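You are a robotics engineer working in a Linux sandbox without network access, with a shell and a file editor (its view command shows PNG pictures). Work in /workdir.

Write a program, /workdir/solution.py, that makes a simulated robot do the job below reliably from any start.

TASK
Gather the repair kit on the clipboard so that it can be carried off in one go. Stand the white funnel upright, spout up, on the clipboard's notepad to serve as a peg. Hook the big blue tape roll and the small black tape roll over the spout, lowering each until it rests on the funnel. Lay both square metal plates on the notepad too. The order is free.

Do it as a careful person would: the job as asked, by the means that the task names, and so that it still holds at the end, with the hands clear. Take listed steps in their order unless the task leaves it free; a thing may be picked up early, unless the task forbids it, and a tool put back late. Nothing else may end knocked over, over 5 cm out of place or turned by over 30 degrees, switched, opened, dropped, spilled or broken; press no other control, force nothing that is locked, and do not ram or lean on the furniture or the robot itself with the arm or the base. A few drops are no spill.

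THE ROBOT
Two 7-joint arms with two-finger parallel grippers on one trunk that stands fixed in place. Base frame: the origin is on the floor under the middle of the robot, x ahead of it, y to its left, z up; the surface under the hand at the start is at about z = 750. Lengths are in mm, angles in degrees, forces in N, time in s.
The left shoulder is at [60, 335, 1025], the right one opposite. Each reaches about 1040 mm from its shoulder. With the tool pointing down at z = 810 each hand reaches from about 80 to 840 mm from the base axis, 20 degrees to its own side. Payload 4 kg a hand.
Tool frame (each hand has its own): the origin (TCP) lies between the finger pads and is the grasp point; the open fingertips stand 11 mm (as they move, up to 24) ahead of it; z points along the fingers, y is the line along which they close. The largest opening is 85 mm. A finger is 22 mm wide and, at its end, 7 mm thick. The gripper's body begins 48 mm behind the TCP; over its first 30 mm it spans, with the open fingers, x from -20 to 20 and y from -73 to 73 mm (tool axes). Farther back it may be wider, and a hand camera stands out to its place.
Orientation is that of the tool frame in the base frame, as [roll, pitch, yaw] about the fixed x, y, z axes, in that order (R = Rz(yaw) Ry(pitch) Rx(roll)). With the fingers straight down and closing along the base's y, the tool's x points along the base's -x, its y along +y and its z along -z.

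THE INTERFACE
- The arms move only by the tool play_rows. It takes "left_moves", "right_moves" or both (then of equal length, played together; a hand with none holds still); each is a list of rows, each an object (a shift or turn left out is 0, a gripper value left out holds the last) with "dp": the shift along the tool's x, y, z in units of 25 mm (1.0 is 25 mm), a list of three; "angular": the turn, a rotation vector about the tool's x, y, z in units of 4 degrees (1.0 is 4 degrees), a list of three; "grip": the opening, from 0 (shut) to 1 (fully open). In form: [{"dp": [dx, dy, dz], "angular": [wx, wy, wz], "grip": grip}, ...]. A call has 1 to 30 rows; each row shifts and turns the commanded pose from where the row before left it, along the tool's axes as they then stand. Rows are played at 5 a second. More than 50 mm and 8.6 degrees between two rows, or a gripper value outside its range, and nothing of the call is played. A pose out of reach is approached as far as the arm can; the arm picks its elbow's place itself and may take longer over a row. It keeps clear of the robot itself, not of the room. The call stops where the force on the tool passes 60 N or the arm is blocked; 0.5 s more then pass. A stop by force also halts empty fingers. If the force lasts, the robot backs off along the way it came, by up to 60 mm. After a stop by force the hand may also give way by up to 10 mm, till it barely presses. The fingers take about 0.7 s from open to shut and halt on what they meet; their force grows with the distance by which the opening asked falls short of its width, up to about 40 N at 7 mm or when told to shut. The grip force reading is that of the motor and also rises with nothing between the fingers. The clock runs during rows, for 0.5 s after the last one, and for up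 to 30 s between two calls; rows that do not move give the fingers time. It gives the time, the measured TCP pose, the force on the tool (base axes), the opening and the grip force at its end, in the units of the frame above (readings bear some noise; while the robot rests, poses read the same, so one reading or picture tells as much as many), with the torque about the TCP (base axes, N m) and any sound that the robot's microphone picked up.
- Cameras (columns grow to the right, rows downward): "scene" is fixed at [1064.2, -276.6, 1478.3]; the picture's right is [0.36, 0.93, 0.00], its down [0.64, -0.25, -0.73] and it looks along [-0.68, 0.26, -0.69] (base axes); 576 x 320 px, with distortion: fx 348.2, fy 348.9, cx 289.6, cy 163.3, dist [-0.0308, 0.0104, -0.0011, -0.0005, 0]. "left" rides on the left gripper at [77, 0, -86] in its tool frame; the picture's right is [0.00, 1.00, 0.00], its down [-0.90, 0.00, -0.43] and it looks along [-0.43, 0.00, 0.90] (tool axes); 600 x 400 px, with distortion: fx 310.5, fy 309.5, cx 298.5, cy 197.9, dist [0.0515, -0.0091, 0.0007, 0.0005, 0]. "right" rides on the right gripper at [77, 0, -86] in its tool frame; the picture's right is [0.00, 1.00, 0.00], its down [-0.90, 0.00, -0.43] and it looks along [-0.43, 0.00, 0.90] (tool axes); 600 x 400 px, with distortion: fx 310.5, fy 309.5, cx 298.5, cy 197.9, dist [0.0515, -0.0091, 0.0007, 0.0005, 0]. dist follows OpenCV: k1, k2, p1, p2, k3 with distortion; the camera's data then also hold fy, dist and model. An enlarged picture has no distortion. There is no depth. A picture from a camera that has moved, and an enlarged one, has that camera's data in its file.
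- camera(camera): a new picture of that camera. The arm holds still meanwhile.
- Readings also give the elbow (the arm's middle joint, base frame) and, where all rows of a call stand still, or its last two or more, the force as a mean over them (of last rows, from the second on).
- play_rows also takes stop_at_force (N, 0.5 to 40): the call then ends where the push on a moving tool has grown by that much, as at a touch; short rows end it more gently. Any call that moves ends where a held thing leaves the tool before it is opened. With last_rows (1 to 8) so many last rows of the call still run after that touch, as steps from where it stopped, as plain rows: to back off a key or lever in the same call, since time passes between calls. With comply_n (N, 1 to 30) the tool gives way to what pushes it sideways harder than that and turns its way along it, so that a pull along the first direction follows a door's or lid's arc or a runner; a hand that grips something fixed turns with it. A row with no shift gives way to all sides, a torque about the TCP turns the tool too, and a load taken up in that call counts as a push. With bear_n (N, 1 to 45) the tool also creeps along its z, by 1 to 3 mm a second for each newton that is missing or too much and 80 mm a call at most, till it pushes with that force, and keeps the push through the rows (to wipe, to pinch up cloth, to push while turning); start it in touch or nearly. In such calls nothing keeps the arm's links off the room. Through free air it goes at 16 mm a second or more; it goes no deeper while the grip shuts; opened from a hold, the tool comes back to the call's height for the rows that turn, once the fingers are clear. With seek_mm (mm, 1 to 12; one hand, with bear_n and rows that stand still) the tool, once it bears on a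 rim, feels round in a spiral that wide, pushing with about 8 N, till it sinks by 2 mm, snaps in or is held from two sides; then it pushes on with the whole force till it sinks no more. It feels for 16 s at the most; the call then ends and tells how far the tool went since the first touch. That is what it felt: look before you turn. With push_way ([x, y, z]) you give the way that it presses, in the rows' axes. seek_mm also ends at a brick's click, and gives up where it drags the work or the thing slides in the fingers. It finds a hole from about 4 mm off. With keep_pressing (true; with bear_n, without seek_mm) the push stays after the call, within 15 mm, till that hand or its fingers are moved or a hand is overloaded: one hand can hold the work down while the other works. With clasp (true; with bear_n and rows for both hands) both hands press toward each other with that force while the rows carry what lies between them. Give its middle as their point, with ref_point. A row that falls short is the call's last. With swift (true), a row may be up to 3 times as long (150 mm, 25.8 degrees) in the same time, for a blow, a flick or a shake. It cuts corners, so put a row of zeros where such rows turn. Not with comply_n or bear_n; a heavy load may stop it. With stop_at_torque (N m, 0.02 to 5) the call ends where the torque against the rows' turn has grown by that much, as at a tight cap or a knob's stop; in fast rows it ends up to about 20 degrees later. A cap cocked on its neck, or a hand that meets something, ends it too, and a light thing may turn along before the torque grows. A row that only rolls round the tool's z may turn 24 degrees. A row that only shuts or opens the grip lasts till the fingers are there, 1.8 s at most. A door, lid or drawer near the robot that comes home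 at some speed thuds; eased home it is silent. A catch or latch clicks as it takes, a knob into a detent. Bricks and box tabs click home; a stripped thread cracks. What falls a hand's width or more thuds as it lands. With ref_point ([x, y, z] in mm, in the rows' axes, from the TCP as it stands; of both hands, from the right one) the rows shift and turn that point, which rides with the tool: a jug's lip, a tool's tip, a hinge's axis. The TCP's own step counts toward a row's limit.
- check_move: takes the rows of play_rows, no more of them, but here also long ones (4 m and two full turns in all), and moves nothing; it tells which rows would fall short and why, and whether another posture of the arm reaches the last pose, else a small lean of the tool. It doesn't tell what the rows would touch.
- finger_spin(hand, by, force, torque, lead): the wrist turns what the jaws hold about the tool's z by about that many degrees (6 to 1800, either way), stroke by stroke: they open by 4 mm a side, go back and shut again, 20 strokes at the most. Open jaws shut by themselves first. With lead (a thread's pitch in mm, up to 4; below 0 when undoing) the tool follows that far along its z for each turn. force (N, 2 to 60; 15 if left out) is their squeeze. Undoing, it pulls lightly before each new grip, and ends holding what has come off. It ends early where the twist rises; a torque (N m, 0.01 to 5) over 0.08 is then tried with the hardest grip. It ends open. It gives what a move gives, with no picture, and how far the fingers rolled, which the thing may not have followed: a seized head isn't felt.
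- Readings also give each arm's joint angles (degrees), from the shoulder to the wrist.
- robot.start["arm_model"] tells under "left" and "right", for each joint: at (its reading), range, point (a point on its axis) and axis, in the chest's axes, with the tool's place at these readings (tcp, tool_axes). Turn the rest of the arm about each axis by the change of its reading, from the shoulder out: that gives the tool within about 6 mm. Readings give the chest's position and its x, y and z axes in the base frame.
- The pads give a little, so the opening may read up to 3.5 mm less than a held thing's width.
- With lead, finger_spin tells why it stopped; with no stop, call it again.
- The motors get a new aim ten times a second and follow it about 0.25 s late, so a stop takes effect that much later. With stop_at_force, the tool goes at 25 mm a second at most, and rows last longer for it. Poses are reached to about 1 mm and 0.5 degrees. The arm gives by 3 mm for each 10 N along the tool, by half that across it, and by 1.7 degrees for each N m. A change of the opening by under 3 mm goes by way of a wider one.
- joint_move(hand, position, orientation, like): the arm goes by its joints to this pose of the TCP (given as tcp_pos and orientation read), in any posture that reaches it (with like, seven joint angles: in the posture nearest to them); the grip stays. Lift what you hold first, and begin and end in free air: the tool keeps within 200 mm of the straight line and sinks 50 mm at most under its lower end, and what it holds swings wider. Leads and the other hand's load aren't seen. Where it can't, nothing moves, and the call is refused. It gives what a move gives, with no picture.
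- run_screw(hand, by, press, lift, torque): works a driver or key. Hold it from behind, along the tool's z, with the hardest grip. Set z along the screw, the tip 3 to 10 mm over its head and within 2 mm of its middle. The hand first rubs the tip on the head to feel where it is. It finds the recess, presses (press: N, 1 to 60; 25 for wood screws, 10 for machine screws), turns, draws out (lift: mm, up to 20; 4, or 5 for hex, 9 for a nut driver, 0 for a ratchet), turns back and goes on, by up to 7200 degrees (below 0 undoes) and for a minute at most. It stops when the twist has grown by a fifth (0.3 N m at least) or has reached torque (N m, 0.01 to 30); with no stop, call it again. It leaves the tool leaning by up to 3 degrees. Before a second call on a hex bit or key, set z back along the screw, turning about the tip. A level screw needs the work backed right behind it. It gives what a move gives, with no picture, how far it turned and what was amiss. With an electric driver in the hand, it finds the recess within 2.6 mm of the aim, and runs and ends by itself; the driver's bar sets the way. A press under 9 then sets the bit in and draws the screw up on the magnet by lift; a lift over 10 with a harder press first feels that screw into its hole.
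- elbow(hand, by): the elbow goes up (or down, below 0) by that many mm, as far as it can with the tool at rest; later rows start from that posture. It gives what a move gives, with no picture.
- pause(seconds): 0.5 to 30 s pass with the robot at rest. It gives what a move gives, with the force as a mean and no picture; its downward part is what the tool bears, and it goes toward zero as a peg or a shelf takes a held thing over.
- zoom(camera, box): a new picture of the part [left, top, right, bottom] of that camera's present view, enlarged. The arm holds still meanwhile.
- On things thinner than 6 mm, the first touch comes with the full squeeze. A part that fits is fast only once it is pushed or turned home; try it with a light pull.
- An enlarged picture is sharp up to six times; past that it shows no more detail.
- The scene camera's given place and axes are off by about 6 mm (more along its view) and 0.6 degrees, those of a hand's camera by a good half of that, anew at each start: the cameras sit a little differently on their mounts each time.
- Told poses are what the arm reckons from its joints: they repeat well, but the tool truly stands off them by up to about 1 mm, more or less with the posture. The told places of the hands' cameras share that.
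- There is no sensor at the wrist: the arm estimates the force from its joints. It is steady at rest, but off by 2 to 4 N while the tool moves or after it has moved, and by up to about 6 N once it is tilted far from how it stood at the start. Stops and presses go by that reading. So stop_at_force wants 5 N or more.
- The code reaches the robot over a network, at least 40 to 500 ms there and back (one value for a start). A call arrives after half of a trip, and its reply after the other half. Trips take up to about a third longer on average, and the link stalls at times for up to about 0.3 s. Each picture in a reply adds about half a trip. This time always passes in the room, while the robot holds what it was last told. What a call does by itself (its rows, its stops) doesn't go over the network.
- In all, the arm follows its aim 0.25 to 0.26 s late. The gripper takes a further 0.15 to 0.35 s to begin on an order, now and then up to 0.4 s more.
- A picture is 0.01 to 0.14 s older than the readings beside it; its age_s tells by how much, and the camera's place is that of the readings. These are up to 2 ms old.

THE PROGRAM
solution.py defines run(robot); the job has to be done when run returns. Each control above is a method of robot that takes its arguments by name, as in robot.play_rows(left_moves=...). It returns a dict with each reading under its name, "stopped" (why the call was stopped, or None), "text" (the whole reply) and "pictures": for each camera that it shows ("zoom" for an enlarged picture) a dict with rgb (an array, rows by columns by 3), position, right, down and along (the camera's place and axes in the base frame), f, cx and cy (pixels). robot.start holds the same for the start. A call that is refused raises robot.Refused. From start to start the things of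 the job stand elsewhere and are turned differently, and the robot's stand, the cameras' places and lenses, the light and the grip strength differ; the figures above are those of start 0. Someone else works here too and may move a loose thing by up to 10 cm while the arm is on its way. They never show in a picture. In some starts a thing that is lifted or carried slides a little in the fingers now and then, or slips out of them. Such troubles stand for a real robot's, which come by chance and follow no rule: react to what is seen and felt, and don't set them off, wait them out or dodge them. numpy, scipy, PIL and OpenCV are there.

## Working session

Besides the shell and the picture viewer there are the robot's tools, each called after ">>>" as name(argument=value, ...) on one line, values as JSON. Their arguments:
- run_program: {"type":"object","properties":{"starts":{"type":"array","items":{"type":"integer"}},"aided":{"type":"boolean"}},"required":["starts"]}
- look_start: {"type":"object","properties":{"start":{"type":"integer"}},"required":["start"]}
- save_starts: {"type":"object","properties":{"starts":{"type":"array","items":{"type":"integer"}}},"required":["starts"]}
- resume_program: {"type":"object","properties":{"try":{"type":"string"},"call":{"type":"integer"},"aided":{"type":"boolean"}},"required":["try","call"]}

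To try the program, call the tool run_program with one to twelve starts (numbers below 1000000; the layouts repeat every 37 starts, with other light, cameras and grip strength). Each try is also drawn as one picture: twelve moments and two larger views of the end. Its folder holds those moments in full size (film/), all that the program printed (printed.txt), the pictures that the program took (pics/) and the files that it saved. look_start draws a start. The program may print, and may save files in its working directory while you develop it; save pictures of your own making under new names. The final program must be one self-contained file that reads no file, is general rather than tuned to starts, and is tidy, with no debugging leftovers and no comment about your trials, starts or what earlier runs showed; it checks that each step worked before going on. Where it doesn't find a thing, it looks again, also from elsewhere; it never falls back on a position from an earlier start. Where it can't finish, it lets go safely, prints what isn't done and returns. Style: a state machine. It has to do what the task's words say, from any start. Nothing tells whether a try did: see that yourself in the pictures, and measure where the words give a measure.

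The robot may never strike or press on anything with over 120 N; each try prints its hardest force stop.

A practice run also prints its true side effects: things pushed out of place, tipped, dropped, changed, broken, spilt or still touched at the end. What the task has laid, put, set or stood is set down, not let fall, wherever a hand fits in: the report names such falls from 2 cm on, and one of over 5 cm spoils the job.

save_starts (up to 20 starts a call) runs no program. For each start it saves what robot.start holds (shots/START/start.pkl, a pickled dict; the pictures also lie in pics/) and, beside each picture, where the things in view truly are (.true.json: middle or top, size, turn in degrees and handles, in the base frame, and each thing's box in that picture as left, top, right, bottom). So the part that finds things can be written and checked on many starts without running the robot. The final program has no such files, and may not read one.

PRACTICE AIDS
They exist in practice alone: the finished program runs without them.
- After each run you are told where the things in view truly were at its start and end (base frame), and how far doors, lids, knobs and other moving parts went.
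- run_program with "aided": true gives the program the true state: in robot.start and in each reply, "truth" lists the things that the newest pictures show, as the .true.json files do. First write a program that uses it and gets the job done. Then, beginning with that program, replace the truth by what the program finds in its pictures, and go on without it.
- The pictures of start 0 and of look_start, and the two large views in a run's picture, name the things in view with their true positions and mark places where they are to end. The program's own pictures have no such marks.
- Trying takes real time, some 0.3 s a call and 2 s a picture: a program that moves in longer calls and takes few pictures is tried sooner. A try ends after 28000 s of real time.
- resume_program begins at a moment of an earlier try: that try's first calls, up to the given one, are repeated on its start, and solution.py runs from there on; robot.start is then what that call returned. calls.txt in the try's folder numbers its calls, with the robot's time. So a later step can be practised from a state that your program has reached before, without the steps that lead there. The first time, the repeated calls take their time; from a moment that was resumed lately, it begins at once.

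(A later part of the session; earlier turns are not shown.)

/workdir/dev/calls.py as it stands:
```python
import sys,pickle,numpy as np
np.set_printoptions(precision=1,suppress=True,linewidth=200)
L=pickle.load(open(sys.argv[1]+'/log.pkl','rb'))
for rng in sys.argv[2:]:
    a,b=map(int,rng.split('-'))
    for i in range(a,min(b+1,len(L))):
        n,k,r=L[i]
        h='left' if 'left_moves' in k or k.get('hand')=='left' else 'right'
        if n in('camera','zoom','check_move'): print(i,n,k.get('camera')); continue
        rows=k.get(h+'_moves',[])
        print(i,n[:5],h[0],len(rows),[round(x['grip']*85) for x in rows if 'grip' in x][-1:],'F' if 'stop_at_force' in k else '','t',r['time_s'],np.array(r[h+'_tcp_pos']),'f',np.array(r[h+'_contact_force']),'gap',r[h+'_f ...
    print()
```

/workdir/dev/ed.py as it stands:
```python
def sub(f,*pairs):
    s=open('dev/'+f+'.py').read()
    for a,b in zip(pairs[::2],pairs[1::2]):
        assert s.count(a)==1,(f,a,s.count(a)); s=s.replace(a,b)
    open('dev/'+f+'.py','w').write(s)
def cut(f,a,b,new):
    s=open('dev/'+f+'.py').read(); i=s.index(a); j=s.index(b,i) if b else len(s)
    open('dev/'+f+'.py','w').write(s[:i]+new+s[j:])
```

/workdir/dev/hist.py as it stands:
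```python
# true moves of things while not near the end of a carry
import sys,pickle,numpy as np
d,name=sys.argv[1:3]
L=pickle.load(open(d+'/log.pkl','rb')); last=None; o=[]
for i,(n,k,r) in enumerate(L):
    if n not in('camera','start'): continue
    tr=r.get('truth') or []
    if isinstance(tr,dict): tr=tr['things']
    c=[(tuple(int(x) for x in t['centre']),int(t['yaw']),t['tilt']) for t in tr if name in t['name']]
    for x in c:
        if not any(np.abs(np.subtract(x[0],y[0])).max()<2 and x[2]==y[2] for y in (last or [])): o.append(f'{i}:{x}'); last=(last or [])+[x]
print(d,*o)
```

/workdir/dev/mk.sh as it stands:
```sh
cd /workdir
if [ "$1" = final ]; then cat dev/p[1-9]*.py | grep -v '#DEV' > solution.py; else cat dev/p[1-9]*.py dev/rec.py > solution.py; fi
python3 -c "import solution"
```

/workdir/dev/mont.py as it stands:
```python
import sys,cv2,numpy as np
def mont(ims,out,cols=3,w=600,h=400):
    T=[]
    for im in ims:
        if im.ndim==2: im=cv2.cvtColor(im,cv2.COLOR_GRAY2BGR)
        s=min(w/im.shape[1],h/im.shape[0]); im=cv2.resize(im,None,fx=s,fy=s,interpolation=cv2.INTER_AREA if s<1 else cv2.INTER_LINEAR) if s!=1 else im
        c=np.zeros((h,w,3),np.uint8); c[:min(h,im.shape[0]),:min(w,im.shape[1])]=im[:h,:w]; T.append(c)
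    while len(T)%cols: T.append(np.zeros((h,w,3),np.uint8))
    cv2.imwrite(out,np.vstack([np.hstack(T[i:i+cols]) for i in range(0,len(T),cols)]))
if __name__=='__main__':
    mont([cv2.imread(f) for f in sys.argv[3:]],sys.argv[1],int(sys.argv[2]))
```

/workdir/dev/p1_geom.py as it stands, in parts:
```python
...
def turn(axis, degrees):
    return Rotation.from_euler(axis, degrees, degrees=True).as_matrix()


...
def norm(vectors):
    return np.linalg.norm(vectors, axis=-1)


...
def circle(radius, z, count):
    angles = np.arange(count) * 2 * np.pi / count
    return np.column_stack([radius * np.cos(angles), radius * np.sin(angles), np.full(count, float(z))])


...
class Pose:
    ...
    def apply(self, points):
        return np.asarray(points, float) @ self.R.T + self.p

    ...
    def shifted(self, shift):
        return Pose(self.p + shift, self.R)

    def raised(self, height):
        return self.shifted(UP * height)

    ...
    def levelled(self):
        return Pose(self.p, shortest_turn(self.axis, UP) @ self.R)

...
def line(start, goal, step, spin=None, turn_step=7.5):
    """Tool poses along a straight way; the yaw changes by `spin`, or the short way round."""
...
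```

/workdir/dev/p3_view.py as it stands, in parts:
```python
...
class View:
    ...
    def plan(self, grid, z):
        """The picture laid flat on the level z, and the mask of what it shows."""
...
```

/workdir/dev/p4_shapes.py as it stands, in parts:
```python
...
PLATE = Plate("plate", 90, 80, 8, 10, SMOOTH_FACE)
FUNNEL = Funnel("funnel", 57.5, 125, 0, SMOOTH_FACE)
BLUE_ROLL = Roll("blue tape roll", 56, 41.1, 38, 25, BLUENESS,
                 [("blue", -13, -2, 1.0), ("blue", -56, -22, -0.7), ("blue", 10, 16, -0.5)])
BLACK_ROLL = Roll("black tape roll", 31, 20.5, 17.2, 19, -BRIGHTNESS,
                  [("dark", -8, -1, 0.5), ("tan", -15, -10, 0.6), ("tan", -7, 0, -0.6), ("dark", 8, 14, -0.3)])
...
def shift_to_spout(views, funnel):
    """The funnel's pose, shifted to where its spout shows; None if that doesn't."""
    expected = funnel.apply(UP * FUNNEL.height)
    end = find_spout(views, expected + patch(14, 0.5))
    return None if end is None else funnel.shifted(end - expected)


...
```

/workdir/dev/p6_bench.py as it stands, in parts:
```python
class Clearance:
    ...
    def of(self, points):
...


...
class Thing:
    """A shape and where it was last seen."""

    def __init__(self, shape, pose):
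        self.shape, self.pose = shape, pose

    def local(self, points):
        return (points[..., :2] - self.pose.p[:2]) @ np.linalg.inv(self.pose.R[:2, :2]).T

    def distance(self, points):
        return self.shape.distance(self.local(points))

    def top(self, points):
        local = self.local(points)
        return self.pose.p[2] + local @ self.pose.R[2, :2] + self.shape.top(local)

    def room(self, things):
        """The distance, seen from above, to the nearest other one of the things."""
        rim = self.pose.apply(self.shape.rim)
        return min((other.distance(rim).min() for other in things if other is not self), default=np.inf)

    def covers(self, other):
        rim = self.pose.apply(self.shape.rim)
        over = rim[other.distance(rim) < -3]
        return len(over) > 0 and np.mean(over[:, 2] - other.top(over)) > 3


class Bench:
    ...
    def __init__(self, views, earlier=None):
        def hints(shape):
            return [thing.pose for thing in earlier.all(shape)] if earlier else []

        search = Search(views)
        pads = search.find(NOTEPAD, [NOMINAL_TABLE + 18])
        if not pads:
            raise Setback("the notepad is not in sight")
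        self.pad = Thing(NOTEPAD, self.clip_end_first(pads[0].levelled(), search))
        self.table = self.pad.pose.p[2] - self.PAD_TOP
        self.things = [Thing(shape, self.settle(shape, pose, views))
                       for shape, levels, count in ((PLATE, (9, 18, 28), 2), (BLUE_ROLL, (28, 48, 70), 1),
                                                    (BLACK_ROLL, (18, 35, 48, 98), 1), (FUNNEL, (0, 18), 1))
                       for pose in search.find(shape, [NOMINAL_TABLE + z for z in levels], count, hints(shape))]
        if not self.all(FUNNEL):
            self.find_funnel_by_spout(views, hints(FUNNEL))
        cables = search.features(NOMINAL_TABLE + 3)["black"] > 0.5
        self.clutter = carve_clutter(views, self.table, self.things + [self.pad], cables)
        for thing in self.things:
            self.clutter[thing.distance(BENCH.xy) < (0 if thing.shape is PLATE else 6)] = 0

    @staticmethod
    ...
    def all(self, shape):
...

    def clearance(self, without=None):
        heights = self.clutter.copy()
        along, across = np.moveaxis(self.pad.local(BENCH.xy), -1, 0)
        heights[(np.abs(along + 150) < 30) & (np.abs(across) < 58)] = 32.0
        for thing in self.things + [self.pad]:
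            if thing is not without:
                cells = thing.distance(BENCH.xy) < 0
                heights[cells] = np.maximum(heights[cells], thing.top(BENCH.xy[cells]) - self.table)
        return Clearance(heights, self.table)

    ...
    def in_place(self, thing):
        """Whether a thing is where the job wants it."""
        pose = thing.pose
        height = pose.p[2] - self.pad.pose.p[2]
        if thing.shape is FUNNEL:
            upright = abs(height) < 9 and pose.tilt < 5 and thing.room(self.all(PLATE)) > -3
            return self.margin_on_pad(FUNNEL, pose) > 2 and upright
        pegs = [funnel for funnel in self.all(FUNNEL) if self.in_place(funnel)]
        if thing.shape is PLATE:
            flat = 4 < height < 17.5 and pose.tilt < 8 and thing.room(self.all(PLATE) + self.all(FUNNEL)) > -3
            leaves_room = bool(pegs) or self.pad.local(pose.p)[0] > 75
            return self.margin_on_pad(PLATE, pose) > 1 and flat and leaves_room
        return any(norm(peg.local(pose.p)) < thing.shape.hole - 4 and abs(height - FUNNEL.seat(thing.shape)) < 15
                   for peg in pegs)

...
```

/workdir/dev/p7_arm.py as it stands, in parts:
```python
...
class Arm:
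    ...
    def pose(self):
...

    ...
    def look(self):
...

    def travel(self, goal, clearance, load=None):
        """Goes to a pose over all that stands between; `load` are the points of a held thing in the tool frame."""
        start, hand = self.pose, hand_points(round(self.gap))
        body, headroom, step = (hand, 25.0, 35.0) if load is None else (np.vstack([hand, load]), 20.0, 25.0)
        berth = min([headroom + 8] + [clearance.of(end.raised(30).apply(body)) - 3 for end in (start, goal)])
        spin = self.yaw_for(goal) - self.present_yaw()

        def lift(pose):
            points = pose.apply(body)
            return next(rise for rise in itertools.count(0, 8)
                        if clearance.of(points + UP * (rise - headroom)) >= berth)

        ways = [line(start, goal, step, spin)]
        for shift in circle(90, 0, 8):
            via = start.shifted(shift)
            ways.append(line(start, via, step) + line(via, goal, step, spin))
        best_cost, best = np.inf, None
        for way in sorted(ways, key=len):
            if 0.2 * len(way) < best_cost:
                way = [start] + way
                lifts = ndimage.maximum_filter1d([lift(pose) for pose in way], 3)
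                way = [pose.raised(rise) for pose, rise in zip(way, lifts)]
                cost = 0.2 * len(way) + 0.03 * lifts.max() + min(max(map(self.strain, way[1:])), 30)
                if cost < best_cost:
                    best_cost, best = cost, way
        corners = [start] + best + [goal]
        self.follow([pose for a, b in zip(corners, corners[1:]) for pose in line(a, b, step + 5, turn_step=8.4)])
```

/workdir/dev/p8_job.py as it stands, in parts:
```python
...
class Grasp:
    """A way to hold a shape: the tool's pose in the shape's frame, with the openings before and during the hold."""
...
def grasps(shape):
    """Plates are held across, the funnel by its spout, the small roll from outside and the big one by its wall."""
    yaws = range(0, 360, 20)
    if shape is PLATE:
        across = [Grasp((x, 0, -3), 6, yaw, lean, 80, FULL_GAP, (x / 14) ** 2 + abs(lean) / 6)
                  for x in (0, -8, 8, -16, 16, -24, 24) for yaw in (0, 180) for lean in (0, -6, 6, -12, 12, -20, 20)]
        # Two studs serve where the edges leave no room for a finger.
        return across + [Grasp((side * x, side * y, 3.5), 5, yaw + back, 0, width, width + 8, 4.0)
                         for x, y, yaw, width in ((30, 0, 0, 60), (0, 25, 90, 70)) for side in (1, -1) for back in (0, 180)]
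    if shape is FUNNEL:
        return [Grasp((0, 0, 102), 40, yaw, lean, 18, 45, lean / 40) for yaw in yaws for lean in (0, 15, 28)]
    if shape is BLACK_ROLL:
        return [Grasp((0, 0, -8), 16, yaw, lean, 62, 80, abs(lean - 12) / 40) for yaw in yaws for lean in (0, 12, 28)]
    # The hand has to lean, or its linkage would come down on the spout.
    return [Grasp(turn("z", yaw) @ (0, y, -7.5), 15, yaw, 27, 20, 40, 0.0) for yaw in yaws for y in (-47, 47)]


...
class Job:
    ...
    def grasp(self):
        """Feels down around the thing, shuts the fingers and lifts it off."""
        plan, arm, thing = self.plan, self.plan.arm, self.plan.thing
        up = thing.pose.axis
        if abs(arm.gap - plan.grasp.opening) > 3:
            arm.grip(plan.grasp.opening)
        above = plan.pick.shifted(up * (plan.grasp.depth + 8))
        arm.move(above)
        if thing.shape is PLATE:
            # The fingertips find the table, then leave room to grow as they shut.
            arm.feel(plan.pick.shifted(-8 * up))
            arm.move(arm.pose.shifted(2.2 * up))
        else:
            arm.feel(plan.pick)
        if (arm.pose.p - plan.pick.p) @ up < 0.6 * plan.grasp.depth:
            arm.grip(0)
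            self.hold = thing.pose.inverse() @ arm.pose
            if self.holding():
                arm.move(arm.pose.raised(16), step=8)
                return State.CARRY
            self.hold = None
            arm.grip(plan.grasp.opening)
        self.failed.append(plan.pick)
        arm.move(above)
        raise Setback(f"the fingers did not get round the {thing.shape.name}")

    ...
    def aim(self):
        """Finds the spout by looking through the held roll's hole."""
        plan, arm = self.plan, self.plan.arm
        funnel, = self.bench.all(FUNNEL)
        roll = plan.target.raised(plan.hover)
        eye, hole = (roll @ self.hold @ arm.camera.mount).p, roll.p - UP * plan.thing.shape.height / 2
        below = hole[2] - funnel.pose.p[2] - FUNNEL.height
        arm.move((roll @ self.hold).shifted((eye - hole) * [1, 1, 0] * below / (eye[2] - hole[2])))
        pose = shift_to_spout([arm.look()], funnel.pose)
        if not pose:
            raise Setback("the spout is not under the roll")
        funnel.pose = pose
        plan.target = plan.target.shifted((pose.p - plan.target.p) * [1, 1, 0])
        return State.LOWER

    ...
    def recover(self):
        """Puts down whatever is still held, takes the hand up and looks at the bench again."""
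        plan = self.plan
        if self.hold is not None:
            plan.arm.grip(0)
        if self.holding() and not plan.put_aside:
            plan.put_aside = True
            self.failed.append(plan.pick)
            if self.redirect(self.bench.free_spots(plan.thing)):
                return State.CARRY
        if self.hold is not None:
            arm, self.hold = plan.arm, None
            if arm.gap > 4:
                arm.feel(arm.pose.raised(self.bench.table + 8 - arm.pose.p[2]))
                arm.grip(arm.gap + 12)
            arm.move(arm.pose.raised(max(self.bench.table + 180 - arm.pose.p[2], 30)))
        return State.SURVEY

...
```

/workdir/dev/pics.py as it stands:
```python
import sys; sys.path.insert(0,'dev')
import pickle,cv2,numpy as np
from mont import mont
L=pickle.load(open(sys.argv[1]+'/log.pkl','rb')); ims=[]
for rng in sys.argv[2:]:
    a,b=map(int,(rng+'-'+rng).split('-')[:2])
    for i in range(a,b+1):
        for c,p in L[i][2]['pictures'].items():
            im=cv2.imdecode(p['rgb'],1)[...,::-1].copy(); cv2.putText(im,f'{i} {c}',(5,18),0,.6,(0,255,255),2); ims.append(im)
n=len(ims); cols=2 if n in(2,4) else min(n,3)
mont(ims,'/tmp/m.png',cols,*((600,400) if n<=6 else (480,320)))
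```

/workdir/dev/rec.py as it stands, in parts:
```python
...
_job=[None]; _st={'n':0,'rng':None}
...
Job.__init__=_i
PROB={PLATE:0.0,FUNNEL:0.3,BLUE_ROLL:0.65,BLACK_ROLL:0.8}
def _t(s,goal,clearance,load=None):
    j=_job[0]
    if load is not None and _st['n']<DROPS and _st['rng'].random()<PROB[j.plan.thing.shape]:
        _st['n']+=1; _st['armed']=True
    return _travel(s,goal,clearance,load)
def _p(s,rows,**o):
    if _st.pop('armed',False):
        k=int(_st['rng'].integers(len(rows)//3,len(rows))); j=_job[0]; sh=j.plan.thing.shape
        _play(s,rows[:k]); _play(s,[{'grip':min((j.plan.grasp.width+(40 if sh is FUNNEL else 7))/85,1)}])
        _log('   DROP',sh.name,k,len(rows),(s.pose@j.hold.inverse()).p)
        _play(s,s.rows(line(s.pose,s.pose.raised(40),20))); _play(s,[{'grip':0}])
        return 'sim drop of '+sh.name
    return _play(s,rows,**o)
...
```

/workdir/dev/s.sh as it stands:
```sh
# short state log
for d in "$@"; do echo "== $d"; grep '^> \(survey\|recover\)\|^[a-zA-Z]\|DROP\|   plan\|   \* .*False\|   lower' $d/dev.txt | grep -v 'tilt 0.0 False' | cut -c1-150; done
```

```bash
cd /workdir && for s in 23 24 25 26 27 29; do sh dev/s.sh runs/013_start$s | grep -v '^> \|^carry: sim\|plan plate' | uniq | head -34; python3 dev/hist.py runs/013_start$s 'masking tape'; python3 dev/hist.py runs/013_start$s 'insulating tape'; done 2>&1 | cut -c1-900
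```

```text
== runs/013_start23
   lower True -1.5
   lower True -2.1
   plan funnel right cost 0.2 [  0.   0. 106.] yaw -41 [-0. -0.  0.] -> [ 440.6 -247.6  765.9] yaw -47 cpu 0.2
   lower True 0.7
   plan blue tape roll left cost 0.0 [47.9  1.2 11.3] yaw 80 [-0. 27.  0.] -> [ 438.9 -243.9  823.4] yaw 80 cpu 0.1
   DROP blue tape roll 14 19 [ 441.7 -180.9  964. ]
   plan funnel right cost 0.0 [  0.   0. 106.] yaw -100 [ 0. -0.  0.] -> [420.  140.  749.8] yaw -100 cpu 0.8
   lower True 2.8
   plan blue tape roll left cost 0.0 [-35.9  31.8  11.3] yaw 60 [-0. 27.  0.] -> [640.  -40.  774.6] yaw 60 cpu 0.6
   DROP blue tape roll 10 18 [ 542.1 -112.7  834. ]
   * blue tape roll [ 548.6 -107.9  792.7] tilt 21.3 False
   plan funnel right cost 0.1 [  0.   0. 106.] yaw 160 [ 0. -0.  0.] -> [ 440.7 -247.6  765.8] yaw 153 cpu 0.2
   lower True -1.1
   plan blue tape roll left cost 0.0 [-25.1 -40.9  11.3] yaw 162 [-10.2   8.1   0. ] -> [ 444.6 -250.4  823.4] yaw 160 cpu 0.1
   DROP blue tape roll 9 13 [ 466.7 -218.8  966.3]
   plan black tape roll left cost 0.0 [-1.3  2.3  4.5] yaw 120 [-0. 12.  0.] -> [ 444.2 -250.4  846.7] yaw 120 cpu 0.2
   DROP black tape roll 6 20 [539.4 -32.6 831.5]
   * black tape roll [539.1 -29.7 775.6] tilt 15.2 False
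   plan black tape roll right cost 0.0 [-0.5 -2.6  4.5] yaw -100 [ 1.1 -3.2  0. ] -> [ 445.7 -251.5  846.7] yaw -100 cpu 0.1
   DROP black tape roll 6 16 [ 500.  -122.4  853. ]
   * black tape roll [ 461.7 -150.4  792.5] tilt 0.3 False
   plan black tape roll left cost 0.5 [3.6 6.3 5.6] yaw 60 [ 0.1 27.7  0. ] -> [ 444.9 -252.1  846.9] yaw 60 cpu 0.1
   lower True 61.9
lower: the black tape roll did not come to rest in its place
   lower True 0.1
   plan black tape roll right cost 0.0 [-0.5 -2.6  4.5] yaw -100 [-0. 12.  0.] -> [ 444.4 -252.6  846.4] yaw -100 cpu 0.2
   lower True 0.5
   plan black tape roll right cost 0.0 [-0.5 -2.6  4.5] yaw -100 [-0. 12.  0.] -> [ 443.9 -251.6  846.4] yaw -100 cpu 0.0
The repair kit is gathered on the clipboard.
runs/013_start23 0:((447, 46, 762), -122, 0) 88:((448, 49, 780), -126, 1) 98:((366, -248, 778), -173, 0) 167:((366, -245, 794), -170, 0) 177:((544, -108, 782), 174, 22) 225:((540, -109, 799), 178, 21) 235:((446, -253, 812), 176, 8) 400:((442, -256, 812), 176, 7)
runs/013_start23 0:((583, 66, 759), 52, 0) 263:((583, 66, 776), 52, 0) 273:((538, -32, 768), 45, 17) 301:((539, -33, 784), 45, 17) 311:((461, -150, 783), 74, 0) 340:((462, -150, 799), 75, 0) 342:((446, -252, 923), 75, 1) 344:((441, -258, 925), 75, 1) 349:((440, -256, 924), 74, 0) 351:((479, 140, 773), 75, 0) 358:((480, 139, 759), 74, 0) 389:((480, 139, 775), 74, 0) 391:((445, -252, 924), 74, 0) 393:((446, -236, 924), 74, 0) 400:((444, -251, 837), 74, 0)
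== runs/013_start24
   lower True -2.6
   lower True -2.1
   plan funnel right cost 0.4 [ -1.5   0.6 108. ] yaw 159 [-0. 15.  0.] -> [ 440.5 -246.7  766.3] yaw 153 cpu 0.1
   DROP funnel 13 16 [ 463.  -234.5  804.2]
   plan blue tape roll right cost 0.0 [ 44.6 -17.6  11.3] yaw -100 [-0. 27.  0.] -> [ 460.9 -234.3  823.9] yaw -100 cpu 0.1
   lower True -0.1
   plan black tape roll right cost 0.0 [-1.3 -2.3  4.5] yaw -120 [ 0. 12.  0.] -> [ 461.4 -233.8  847.3] yaw -120 cpu 0.1
   DROP black tape roll 12 19 [ 504.1 -154.8  893.9]
   plan black tape roll right cost 0.0 [-2.5 -0.9  4.5] yaw -160 [-0. 12.  0.] -> [ 458.  -233.4  847.3] yaw -160 cpu 0.1
   DROP black tape roll 12 14 [ 458.8 -233.6  959.1]
   plan black tape roll right cost 0.0 [-2.5 -0.9  4.5] yaw -160 [-0. 12.  0.] -> [ 458.  -233.4  847.3] yaw -160 cpu 0.0
The repair kit is gathered on the clipboard.
runs/013_start24 0:((521, 187, 762), -5, 0) 107:((522, 186, 778), -3, 0) 109:((462, -233, 926), 0, 4) 111:((476, -229, 927), 0, 0) 119:((459, -232, 811), -1, 0)
runs/013_start24 0:((624, 65, 759), 98, 0) 129:((624, 66, 775), 98, 0) 139:((602, -164, 759), 27, 0) 167:((602, -165, 775), 27, 0) 177:((459, -233, 837), 29, 1)
== runs/013_start25
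   lower True -0.8
   lower True -1.8
   plan funnel right cost 0.7 [  0.   0. 106.] yaw -60 [-0. -0.  0.] -> [ 440.5 -296.6  766. ] yaw -66 cpu 0.1
   lower True 1.5
   plan blue tape roll left cost 0.0 [-35.9  31.8  11.3] yaw 60 [-0. 27.  0.] -> [ 440.2 -294.7  823.5] yaw 60 cpu 0.1
   DROP blue tape roll 11 18 [ 422.  -190.4  937.6]
   * plate [ 498.9 -166.7  768.1] tilt 7.3 False
   * blue tape roll [ 402.9 -162.3  804.5] tilt 0.3 False
   plan blue tape roll left cost 0.0 [-35.9  31.8  11.3] yaw 60 [-0.2 27.2  0. ] -> [ 439.9 -294.7  823.7] yaw 60 cpu 0.2
   DROP blue tape roll 7 14 [ 417.6 -209.9  944.8]
   * blue tape roll [ 395.6 -215.8  799.7] tilt 9.2 False
   plan blue tape roll left cost 0.0 [-45.5 -15.2  11.3] yaw 120 [-0.9 17.8  0. ] -> [ 461.5 -312.2  823.1] yaw 120 cpu 0.1
   DROP blue tape roll 11 14 [ 462.4 -312.2  969.9]
   plan black tape roll right cost 0.0 [-2.   1.7  4.5] yaw 140 [-0. 12.  0.] -> [ 458.7 -312.5  846.8] yaw 140 cpu 0.2
   lower True 0.8
   plan black tape roll right cost 0.0 [-2.   1.7  4.5] yaw 140 [-0. 12.  0.] -> [ 456.7 -317.   846.8] yaw 140 cpu 0.0
The repair kit is gathered on the clipboard.
runs/013_start25 0:((393, -26, 762), -179, 0) 88:((394, -24, 779), -176, 1) 98:((403, -162, 792), 141, 0) 127:((404, -159, 809), 145, 1) 137:((395, -214, 787), 143, 9) 165:((392, -211, 804), 147, 10) 175:((459, -313, 812), 147, 7)
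runs/013_start25 0:((590, 20, 759), -121, 0) 203:((590, 20, 775), -121, 0) 205:((459, -313, 924), -121, 0) 207:((470, -323, 925), -121, 1) 214:((457, -316, 837), -121, 2)
== runs/013_start26
   lower True -0.3
   lower True -1.7
   plan funnel right cost 0.5 [ -1.5   0.6 108. ] yaw 160 [ 0. 15.  0.] -> [ 440.8 -296.9  765.7] yaw 153 cpu 0.1
   lower True 2.2
   plan blue tape roll left cost 0.0 [-35.9  31.8  11.3] yaw 60 [-0. 27.  0.] -> [ 440.6 -297.6  823.2] yaw 60 cpu 0.1
   plan blue tape roll left cost 0.0 [-44.6  17.6  11.3] yaw 80 [ 0. 27.  0.] -> [ 441.  -297.5  823.5] yaw 80 cpu 0.1
   DROP blue tape roll 6 19 [ 505.9 -108.9  843.8]
   * blue tape roll [ 509.7 -107.7  790.5] tilt 17.3 False
   plan blue tape roll right cost 0.1 [-47.9  -1.2  11.3] yaw -100 [2.1 9.8 0. ] -> [ 441.1 -297.6  823.8] yaw -100 cpu 0.1
   DROP blue tape roll 5 15 [ 481.  -185.7  867.4]
   * blue tape roll [ 497.5 -219.7  799.8] tilt 9.9 False
   plan blue tape roll left cost 0.0 [44.6 17.6 11.3] yaw 100 [ 0.1 17.1  0. ] -> [ 434.3 -319.1  823.4] yaw 100 cpu 0.1
   DROP blue tape roll 9 14 [ 452.  -289.9  967.3]
   * blue tape roll [ 494.7 -211.5  799.6] tilt 9.9 False
   plan funnel right cost 0.0 [  0.   0. 106.] yaw -100 [-0.  0.  0.] -> [440.   40.  749.9] yaw -100 cpu 0.8
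   lower True 4.4
   * blue tape roll [ 494.6 -211.7  800. ] tilt 10.1 False
   plan blue tape roll right cost 0.0 [ 44.6 -17.6  11.3] yaw -101 [ 5.5 35.5  0. ] -> [600.    0.  775.2] yaw -100 cpu 0.6
   lower True -0.7
   plan funnel right cost 0.1 [  0.   0. 106.] yaw -100 [-0. -0.  0.] -> [ 440.7 -296.9  766.2] yaw -107 cpu 0.2
   lower True 5.5
   plan blue tape roll right cost 0.0 [ 44.6 -17.6  11.3] yaw -100 [-0. 27.  0.] -> [ 445.4 -291.4  823.7] yaw -100 cpu 0.1
   DROP blue tape roll 18 20 [ 446.1 -292.5  963.5]
   plan black tape roll right cost 0.0 [-0.5 -2.6  4.5] yaw -100 [ 0. 12.  0.] -> [ 449.  -291.6  847. ] yaw -100 cpu 0.1
   DROP black tape roll 17 24 [ 477.1 -202.9  902.5]
   plan black tape roll right cost 0.0 [-0.5 -2.6  4.5] yaw -100 [ 0. 12.  0.] -> [ 449.  -291.6  847. ] yaw -100 cpu 0.0
choose: no way to get: black tape roll over the spout
   plan black tape roll right cost 0.0 [-0.5 -2.6  4.5] yaw -100 [ 0. 12.  0.] -> [ 449.  -291.6  847. ] yaw -100 cpu 0.0
choose: no way to get: black tape roll over the spout
   plan black tape roll right cost 0.0 [-0.5 -2.6  4.5] yaw -100 [ 0. 12.  0.] -> [ 449.  -291.6  847. ] yaw -100 cpu 0.0
choose: no way to get: black tape roll over the spout
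   plan black tape roll right cost 0.0 [-0.5 -2.6  4.5] yaw -100 [ 0. 12.  0.] -> [ 449.  -291.6  847. ] yaw -100 cpu 0.0
choose: no way to get: black tape roll over the spout
runs/013_start26 0:((476, -29, 762), -6, 0) 82:((541, -7, 763), -7, 0) 85:((543, -6, 762), -7, 0) 114:((542, -4, 778), -5, 0) 124:((508, -111, 779), -10, 18) 152:((507, -114, 796), -13, 18) 162:((497, -217, 788), 27, 10) 190:((498, -216, 804), 26, 9) 200:((494, -210, 788), -76, 170) 268:((494, -213, 803), -72, 170) 270:((600, 1, 779), -74, 179) 306:((601, -2, 778), -71, 180) 316:((456, -292, 811), -75, 176) 354:((456, -292, 811), -75, 177)
runs/013_start26 0:((587, 157, 759), 1, 0) 344:((587, 157, 776), 1, 0) 354:((475, -229, 796), -16, 90)
== runs/013_start27
   lower True -1.8
carry: stopped in row 10 (left hand): the held thing left the tool; the commanded pose is now the measured one
   * plate [390.2 -78.7 782.2] tilt 1.4 False
   lower True 1.6
   plan funnel right cost 0.5 [ -0.3  -1.6 108. ] yaw -100 [-0. 15.  0.] -> [ 439.9 -345.8  765.6] yaw -106 cpu 0.1
   lower True -0.3
   plan blue tape roll right cost 0.1 [47.9 -1.2 11.3] yaw -78 [ 0. 27.  0.] -> [ 441.2 -344.7  823.1] yaw -80 cpu 0.1
   lower True 1.8
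   plan black tape roll right cost 0.0 [ 0.5 -2.6  4.5] yaw -80 [-0. 12.  0.] -> [ 440.7 -344.7  846.5] yaw -80 cpu 0.2
   DROP black tape roll 18 21 [ 446.4 -323.5  948. ]
   plan black tape roll right cost 0.0 [-1.3  2.3  4.5] yaw 120 [-0. 12.  0.] -> [ 436.8 -347.   846.3] yaw 120 cpu 0.1
   DROP black tape roll 10 16 [ 506.7 -307.6  927.7]
   * black tape roll [ 572.7 -270.3  776. ] tilt 15.3 False
   plan black tape roll right cost 0.0 [-2.5 -0.9  4.5] yaw -160 [ 4.3 -2.7  0. ] -> [ 436.8 -346.8  846.5] yaw -160 cpu 0.1
   DROP black tape roll 8 14 [ 496.4 -312.4  927. ]
   * black tape roll [ 563.3 -275.4  776.5] tilt 15.7 False
   plan black tape roll right cost 0.2 [-2.5 -0.9  4.5] yaw -163 [ 3.  -3.4  0. ] -> [ 436.5 -347.3  846.4] yaw -160 cpu 0.1
   DROP black tape roll 10 14 [ 464.3 -332.3  957. ]
   * black tape roll [ 568.4 -280.4  776.2] tilt 15.0 False
   plan black tape roll right cost 0.1 [-2.5 -0.9  4.5] yaw -162 [ 3.4 -2.6  0. ] -> [ 435.7 -347.8  846.3] yaw -160 cpu 0.1
   DROP black tape roll 7 14 [ 510.  -309.9  919.6]
   plan black tape roll right cost 0.0 [-2.5 -0.9  4.5] yaw -160 [ 0. 12.  0.] -> [ 436.1 -347.4  846.6] yaw -160 cpu 0.1
   lower True 1.2
   plan black tape roll right cost 0.0 [-2.5 -0.9  4.5] yaw -160 [-0. 12.  0.] -> [ 437.6 -346.9  846.6] yaw -160 cpu 0.0
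The repair kit is gathered on the clipboard.
runs/013_start27 0:((409, -67, 762), -3, 0) 123:((411, -70, 778), 0, 0) 125:((440, -344, 927), -1, 0) 127:((453, -338, 926), -1, 0) 135:((439, -345, 812), -2, 0) 155:((440, -344, 812), -6, 5) 194:((443, -345, 812), -9, 7) 232:((446, -344, 812), -11, 13) 270:((446, -344, 813), -12, 15) 308:((447, -343, 813), -12, 16) 347:((443, -345, 812), -11, 9)
runs/013_start27 0:((572, 13, 759), 162, 0) 145:((572, 13, 771), 168, 2) 155:((628, -240, 759), 35, 180) 183:((628, -240, 775), 35, 180) 194:((571, -271, 767), -119, 16) 222:((571, -271, 784), -119, 16) 232:((561, -276, 769), -1, 161) 260:((561, -276, 784), -1, 161) 270:((566, -281, 768), -15, 163) 298:((566, -281, 784), -15, 162) 308:((594, -279, 759), -129, 0) 336:((594, -279, 775), -129, 0) 338:((435, -348, 924), -128, 0) 340:((452, -343, 923), -129, 0) 347:((440, -346, 837), -128, 6)
== runs/013_start29
   lower True -1.5
   lower True -1.8
   plan funnel right cost 0.3 [  0.   0. 106.] yaw -60 [-0.  0.  0.] -> [ 440.2 -246.9  766.3] yaw -67 cpu 0.2
   lower True 0.3
   plan blue tape roll left cost 0.0 [47.9  1.2 11.3] yaw 80 [-0. 27.  0.] -> [ 440.8 -247.2  823.8] yaw 80 cpu 0.1
   DROP blue tape roll 12 19 [ 438.9 -138.6  942.3]
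   * blue tape roll [ 492.8 -152.4  800.6] tilt 10.3 False
   plan blue tape roll left cost 0.0 [35.9 31.8 11.3] yaw 120 [ 2.1 16.9  0. ] -> [ 440.  -248.3  823.4] yaw 120 cpu 0.1
   lower True 0.4
   plan black tape roll left cost 10.0 [-7.3  0.   5.6] yaw 180 [ 0. 28.  0.] -> [ 441.  -247.8  846.7] yaw 180 cpu 0.1
   plan black tape roll left cost 1.0 [-6.8  2.5  5.6] yaw 160 [ 0. 28.  0.] -> [ 441.9 -247.6  846.9] yaw 160 cpu 0.1
   lower True -1.0
   plan black tape roll left cost 1.0 [-6.8  2.5  5.6] yaw 160 [-0. 28.  0.] -> [ 440.4 -250.1  846.9] yaw 160 cpu 0.0
The repair kit is gathered on the clipboard.
runs/013_start29 0:((429, 55, 762), 28, 0) 88:((430, 59, 778), 24, 0) 98:((493, -150, 789), 22, 11) 126:((492, -146, 805), 19, 9) 128:((441, -249, 926), 15, 0) 130:((453, -248, 926), 15, 0) 138:((439, -249, 811), 15, 2) 180:((442, -248, 811), 15, 2)
runs/013_start29 0:((754, 22, 759), 15, 0) 169:((754, 22, 775), 15, 0) 171:((442, -248, 925), 15, 0) 173:((447, -248, 924), 15, 0) 180:((441, -249, 837), 15, 0)
```

```bash
cd /workdir && grep -B22 -A3 'did not come' runs/013_start23/dev.txt | cut -c1-150; python3 dev/calls.py runs/013_start23 339-349; python3 dev/hist.py runs/013_start23 funnel; python3 dev/pics.py runs/013_start23 339-350
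```

```text
      funnel 0.6 0.54 [ 444.9 -252.1  766.2] tilt 2.9
   table 750.0 [array([ 3.7, -0.7, -3.8, -0.1,  0.1,  0.2]), array([-1.3, -2.7,  3.4, -0. , -0. ,  0.1])]
   * plate [ 386.3 -123.7  774. ] tilt 0.0 True
   * plate [ 486.7 -114.2  774. ] tilt 0.0 True
   * blue tape roll [ 445.9 -255.2  824.3] tilt 8.2 True
   * black tape roll [ 461.7 -150.4  792.5] tilt 0.3 False
   * funnel [ 444.9 -252.1  766.2] tilt 2.9 True
> choose call 329 t 690.2
   plan black tape roll left cost 0.5 [3.6 6.3 5.6] yaw 60 [ 0.1 27.7  0. ] -> [ 444.9 -252.1  846.9] yaw 60 cpu 0.1
> approach call 329 t 690.2
      track black tape roll 0 0.96 [ 461.6 -149.5  792.5] tilt 0.3
      track black tape roll 0 0.96 [ 461.6 -149.3  792.5] tilt 0.3
> grasp call 335 t 713.6
   gap 60.0 [8.4, 73.3, -70.0, 72.0, 44.7, 58.4, 54.4] [ 0.7 -0.6 -0.1  0.3  0.4  0.5]
> carry call 340 t 723.2
      held black tape roll 0 0.97 [ 462.  -150.2  808.5] tilt 0.4
      held black tape roll 0 0.96 [ 446.4 -251.2  932.4] tilt 1.1
> aim call 343 t 726.8
      spout 0.09 0.21 [ 444.9 -250.9  891. ] tilt 0.0
> lower call 345 t 728.4
   lower True 61.9
   gap 60.0 [27.0, 67.4, -71.4, 45.5, 40.0, 76.8, 52.9] [ 2.7  0.1 -0.1  0.1 -1.1  0.4]
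lower: the black tape roll did not come to rest in its place
> recover call 348 t 734.7
> carry call 349 t 735.6
      held black tape roll 0 0.96 [ 440.2 -255.6  933.5] tilt 0.4
339 play_ l 4 []  t 723.2 [ 465.5 -143.8  814.3] f [ 1.1  1.8 -2.9] gap 60.0 41.9 
340 camera left
341 play_ l 11 []  t 726.8 [ 448.8 -246.8  939.3] f [ 0.8  1.6 -2.1] gap 60.0 41.6 
342 camera left
343 play_ l 2 []  t 728.4 [ 444.2 -252.5  941.2] f [ 0.3  2.2 -3.1] gap 60.0 41.1 
344 camera left
345 play_ l 2 []  t 730.1 [ 443.6 -252.   940.1] f [ 0.   1.4 -2.5] gap 60.0 41.4 
346 play_ l 29 [] F t 733.1 [ 444.2 -251.   915.8] f [-0.1  0.5  0.7] gap 60.0 40.9 row 11 (left hand): the force on the tool changed by as muc
347 play_ l 4 []  t 734.7 [ 442.4 -251.6  940.5] f [ 2.   1.8 -2. ] gap 60.0 41.6 
348 play_ l 1 [0]  t 735.6 [ 442.7 -251.4  940.5] f [ 2.   1.6 -2.2] gap 60.0 40.9 
349 camera left

runs/013_start23 0:((674, -97, 812), -111, 0) 68:((675, -97, 829), -111, 0) 70:((437, -257, 842), -117, 1) 77:((434, -250, 828), -118, 0) 98:((472, -281, 828), -146, 0) 126:((472, -281, 844), -146, 0) 128:((412, 141, 828), -146, 4) 135:((412, 135, 812), -146, 0) 205:((412, 136, 828), -146, 0) 207:((433, -251, 842), -152, 0) 214:((438, -255, 828), -153, 0) 235:((440, -252, 828), -153, 0) 400:((435, -255, 828), -153, 0)
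```

View /tmp/m.png

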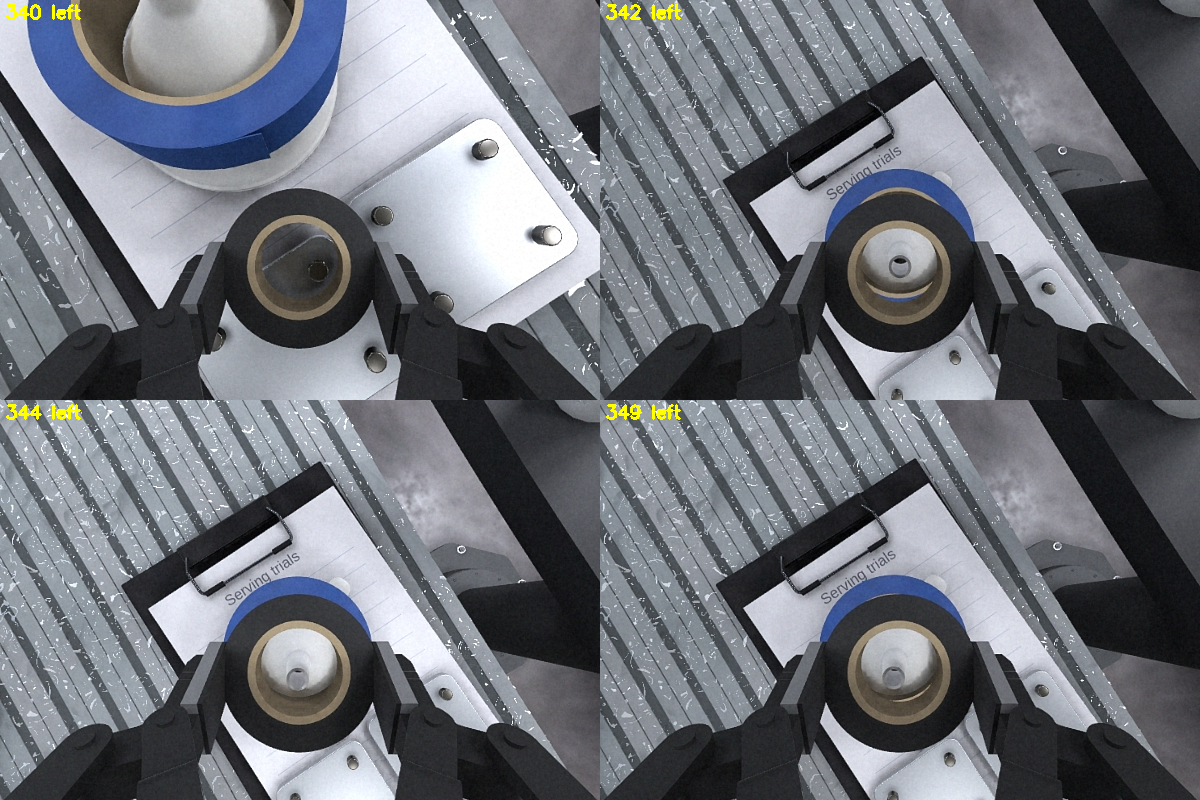

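```bash
cd /workdir && cat > /tmp/e.py <<'E'
import sys; sys.path.insert(0,'dev')
from ed import *
sub('p6_bench',
'''        self.shape, self.pose = shape, pose
''','''        self.shape, self.pose = shape, pose
        self.fell = False
''',
'''    """A shape and where it was last seen."""''','''    """A shape, where it was last seen, and whether it fell there out of the fingers."""''',
'''        cables = search.features''','''        for thing in self.things:
            thing.fell = earlier is not None and earlier.lost(thing)
        cables = search.features''',
'''    def clearance(self, without=None):''','''    def lost(self, found):
        """Whether a thing that was found later is one that fell out of the fingers here."""
        alike = self.all(found.shape)
        return (any(thing.fell for thing in alike)
                and all(thing.fell or norm(thing.pose.p - found.pose.p) > 20 for thing in alike))

    def clearance(self, without=None):''',
'''        """Whether a thing is where the job wants it."""
''','''        """Whether a thing has been set down where the job wants it."""
        if thing.fell:
            return False
''')
sub('p7_arm',
'''        ways = [line(start, goal, step, spin)]
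        for shift in circle(90, 0, 8):
            via = start.shifted(shift)
            ways.append(line(start, via, step) + line(via, goal, step, spin))
''','''        # A load is kept as low as it can be, so that it has not far to fall.
        climb = 0.0 if load is None else goal.p[2] - start.p[2]
        begin, end = start.raised(min(climb, 0)), goal.raised(min(-climb, 0))
        ways = [line(begin, end, step, spin)]
        for shift in circle(90, 0, 8):
            via = begin.shifted(shift)
            ways.append(line(begin, via, step) + line(via, end, step, spin))
''',
'''[clearance.of(end.raised(30).apply(body)) - 3 for end in (start, goal)]''','''[clearance.of(pose.raised(30).apply(body)) - 3 for pose in (start, goal)]''',
'way = [start] + way','way = [begin] + way')
sub('p8_job',
'shift_to_spout([arm.look()], funnel.pose)','shift_to_spout([arm.look()], funnel.pose.levelled())',
'''    return [Grasp(turn("z", yaw) @ (0, y, -7.5), 15, yaw, 27, 20, 40, 0.0) for yaw in yaws for y in (-47, 47)]
''','''    return [Grasp(turn("z", yaw) @ (0, side * radius, -depth / 2), depth, yaw, 27, 20, opening, cost)
            for radius, depth, opening, cost in ((47, 15, 40, 0.0), (48, 11, 27, 2.0)) for yaw in yaws for side in (1, -1)]
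''',
'''        up = thing.pose.axis
''','''        up = thing.pose.axis
        thing.fell = False
''',
'''            arm, self.hold = plan.arm, None
''','''            arm, self.hold = plan.arm, None
            plan.thing.fell = True
''')
sub('rec','PROB={PLATE:0.0,FUNNEL:0.3,BLUE_ROLL:0.65,BLACK_ROLL:0.8}','PROB={PLATE:0.0,FUNNEL:0.0,BLUE_ROLL:1,BLACK_ROLL:1}\nLAST=True',
'''_st['n']+=1; _st['armed']=True''','''_st['n']+=1; _st['armed']=True; PROB[j.plan.thing.shape]*=0 if LAST else 0.6''',
'''; j=_job[0]; sh=j.plan.thing.shape
''','''; j=_job[0]; sh=j.plan.thing.shape
        if LAST: k=len(rows)
''')
E
python3 /tmp/e.py && sh dev/mk.sh
```

```text
(no output)
```

>>> run_program(starts=[30,32,33], aided=true)

```text
start 30: the program ran to its end; ended at 3251 s after 1310 calls; force stops 0; side effects: insulating tape was dropped, not set down; picture: runs/014_start30/film.png
truly, at the start (base frame, mm): funnel middle [624.0, -205.0, 812.0], turned -21.0 degrees; notepad middle [388.0, -310.0, 760.0], turned 94.0 degrees; masking tape middle [399.0, -49.0, 762.0], turned 95.0 degrees; insulating tape middle [525.0, 39.0, 759.0], turned -105.0 degrees; adapter plate middle [344.0, 93.0, 757.0], turned 31.0 degrees; adapter plate middle [488.0, 177.0, 757.0], turned -176.0 degrees; clipboard middle [397.0, -325.0, 756.0], turned 92.0 degrees; clipboard clip middle [401.0, -444.0, 769.0], turned to -0.4 degrees (shut 0.0, open 45.0); spray bottle trigger middle [737.0, 200.0, 975.0], turned to -0.0 degrees (shut 0.0, open 20.0); lid middle [780.0, 100.0, 958.0], turned 90.0 degrees; spray bottle middle [700.0, 200.0, 885.0], turned -180.0 degrees; lid middle [730.0, -330.0, 829.0], turned 90.0 degrees; black air line middle [355.0, 255.0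, 753.0]; lid middle [800.0, 0.0, 958.0], turned 90.0 degrees; sprinkle jar middle [730.0, -330.0, 791.0], turned 90.0 degrees; hex key middle [640.0, 20.0, 752.0], turned 100.0 degrees
truly, at the end (base frame, mm): funnel middle [402.0, -346.0, 828.0], turned -26.0 degrees; notepad middle [388.0, -310.0, 760.0], turned 94.0 degrees; masking tape middle [393.0, -344.0, 811.0], turned 96.0 degrees; insulating tape middle [393.0, -341.0, 837.0], turned -87.0 degrees; adapter plate middle [433.0, -222.0, 773.0], turned 7.0 degrees; adapter plate middle [335.0, -221.0, 773.0], turned -176.0 degrees; clipboard clip middle [401.0, -444.0, 769.0], turned to -0.4 degrees (shut 0.0, open 45.0); grey data lead middle [471.0, -805.0, 752.0]
truly, parts that move: clipboard clip turns from 0 (shut) to 45 (open) degrees: -0.4 at the start, -0.6 to -0.4 on the way, -0.4 at the end; spray bottle trigger turns from 0 (shut) to 20 (open) degrees: -0 at the start, -0 to -0 on the way, -0 at the end; dial turns from 0 (shut) to 355 (open) degrees: 0 at the start, 0 to 0 on the way, 0 at the end
carry: stopped in row 9 (right hand): the held thing left the tool; the commanded pose is now the measured one
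carry: sim drop of blue tape roll
carry: sim drop of black tape roll
approach: the black tape roll is not where it was expected
approach: the black tape roll is not where it was expected
The repair kit is gathered on the clipboard.

start 32: the program ran to its end; ended at 447 s after 220 calls; force stops 0; side effects: blue tape was dropped, not set down; picture: runs/014_start32/film.png
truly, at the start (base frame, mm): funnel middle [756.0, -130.0, 812.0], turned -16.0 degrees; notepad middle [488.0, -310.0, 760.0], turned 94.0 degrees; masking tape middle [480.0, -70.0, 762.0], turned 90.0 degrees; insulating tape middle [662.0, 91.0, 759.0], turned -141.0 degrees; adapter plate middle [422.0, 58.0, 757.0], turned 72.0 degrees; adapter plate middle [529.0, 194.0, 757.0], turned 156.0 degrees; clipboard middle [497.0, -325.0, 756.0], turned 92.0 degrees; clipboard clip middle [501.0, -445.0, 769.0], turned to -0.4 degrees (shut 0.0, open 45.0); black air line middle [455.0, 251.0, 753.0]; lid middle [830.0, -330.0, 829.0], turned 90.0 degrees; spray bottle trigger middle [837.0, 200.0, 975.0], turned to -0.0 degrees (shut 0.0, open 20.0); spray bottle middle [800.0, 200.0, 885.0], turned 180.0 degrees; sprinkle jar middle [830.0, -330.0, 791.0], turned 90.0 degrees; hex key middle [740.0, 20.0, 752.0], turned 100.0 degrees
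truly, at the end (base frame, mm): funnel middle [498.0, -350.0, 828.0], turned -22.0 degrees; notepad middle [488.0, -310.0, 760.0], turned 93.0 degrees; masking tape middle [489.0, -346.0, 812.0], turned 90.0 degrees; insulating tape middle [489.0, -346.0, 837.0], turned -159.0 degrees; adapter plate middle [534.0, -215.0, 773.0], turned 3.0 degrees; adapter plate middle [434.0, -221.0, 773.0], turned -176.0 degrees; clipboard clip middle [501.0, -445.0, 769.0], turned to -0.4 degrees (shut 0.0, open 45.0); grey data lead middle [571.0, -805.0, 752.0]
truly, parts that move: clipboard clip turns from 0 (shut) to 45 (open) degrees: -0.4 at the start, -0.6 to -0.4 on the way, -0.4 at the end; spray bottle trigger turns from 0 (shut) to 20 (open) degrees: -0 at the start, -0 to -0 on the way, -0 at the end; dial turns from 0 (shut) to 355 (open) degrees: 0 at the start, 0 to 0 on the way, 0 at the end
carry: sim drop of blue tape roll
carry: sim drop of black tape roll
The repair kit is gathered on the clipboard.

start 33: the program ran to its end; ended at 794 s after 310 calls; force stops 0; side effects: insulating tape was dropped, not set down; blue tape was dropped, not set down; picture: runs/014_start33/film.png
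truly, at the start (base frame, mm): funnel middle [693.0, -217.0, 812.0], turned -9.0 degrees; notepad middle [438.0, -310.0, 760.0], turned 94.0 degrees; masking tape middle [348.0, -66.0, 762.0], turned -164.0 degrees; insulating tape middle [746.0, -81.0, 759.0], turned -137.0 degrees; adapter plate middle [491.0, -28.0, 757.0], turned -143.0 degrees; adapter plate middle [501.0, 107.0, 757.0], turned 22.0 degrees; spray bottle trigger middle [787.0, 200.0, 975.0], turned to -0.0 degrees (shut 0.0, open 20.0); lid middle [830.0, 100.0, 958.0], turned 90.0 degrees; lid middle [850.0, 0.0, 958.0], turned 90.0 degrees; spray bottle middle [750.0, 200.0, 885.0], turned -180.0 degrees; hex key middle [690.0, 20.0, 752.0], turned 100.0 degrees; clipboard clip middle [451.0, -444.0, 769.0], turned to -0.4 degrees (shut 0.0, open 45.0); clipboard middle [447.0, -325.0, 756.0], turned 92.0 degrees; chocolate mix bottle middle [830.0, 100.0, 856.0], turned 90.0 degrees; vanilla mix bottle middle [850.0, 0.0, 856.0], turned 90.0 degrees; black air line middle [405.0, 252.0, 753.0]
truly, at the end (base frame, mm): funnel middle [449.0, -342.0, 828.0], turned -24.0 degrees; notepad middle [438.0, -310.0, 760.0], turned 94.0 degrees; masking tape middle [440.0, -338.0, 812.0], turned -154.0 degrees; insulating tape middle [440.0, -338.0, 837.0], turned -133.0 degrees; adapter plate middle [482.0, -213.0, 773.0], turned -177.0 degrees; adapter plate middle [385.0, -219.0, 773.0], turned 3.0 degrees; clipboard clip middle [451.0, -444.0, 769.0], turned to -0.4 degrees (shut 0.0, open 45.0); grey data lead middle [521.0, -805.0, 752.0]
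truly, parts that move: spray bottle trigger turns from 0 (shut) to 20 (open) degrees: -0 at the start, -0 to -0 on the way, -0 at the end; clipboard clip turns from 0 (shut) to 45 (open) degrees: -0.4 at the start, -0.6 to -0.4 on the way, -0.4 at the end; dial turns from 0 (shut) to 355 (open) degrees: 0 at the start, 0 to 0 on the way, 0 at the end
carry: the right arm fell short of its goal
carry: the right arm fell short of its goal
carry: sim drop of blue tape roll
carry: sim drop of black tape roll
The repair kit is gathered on the clipboard.
```

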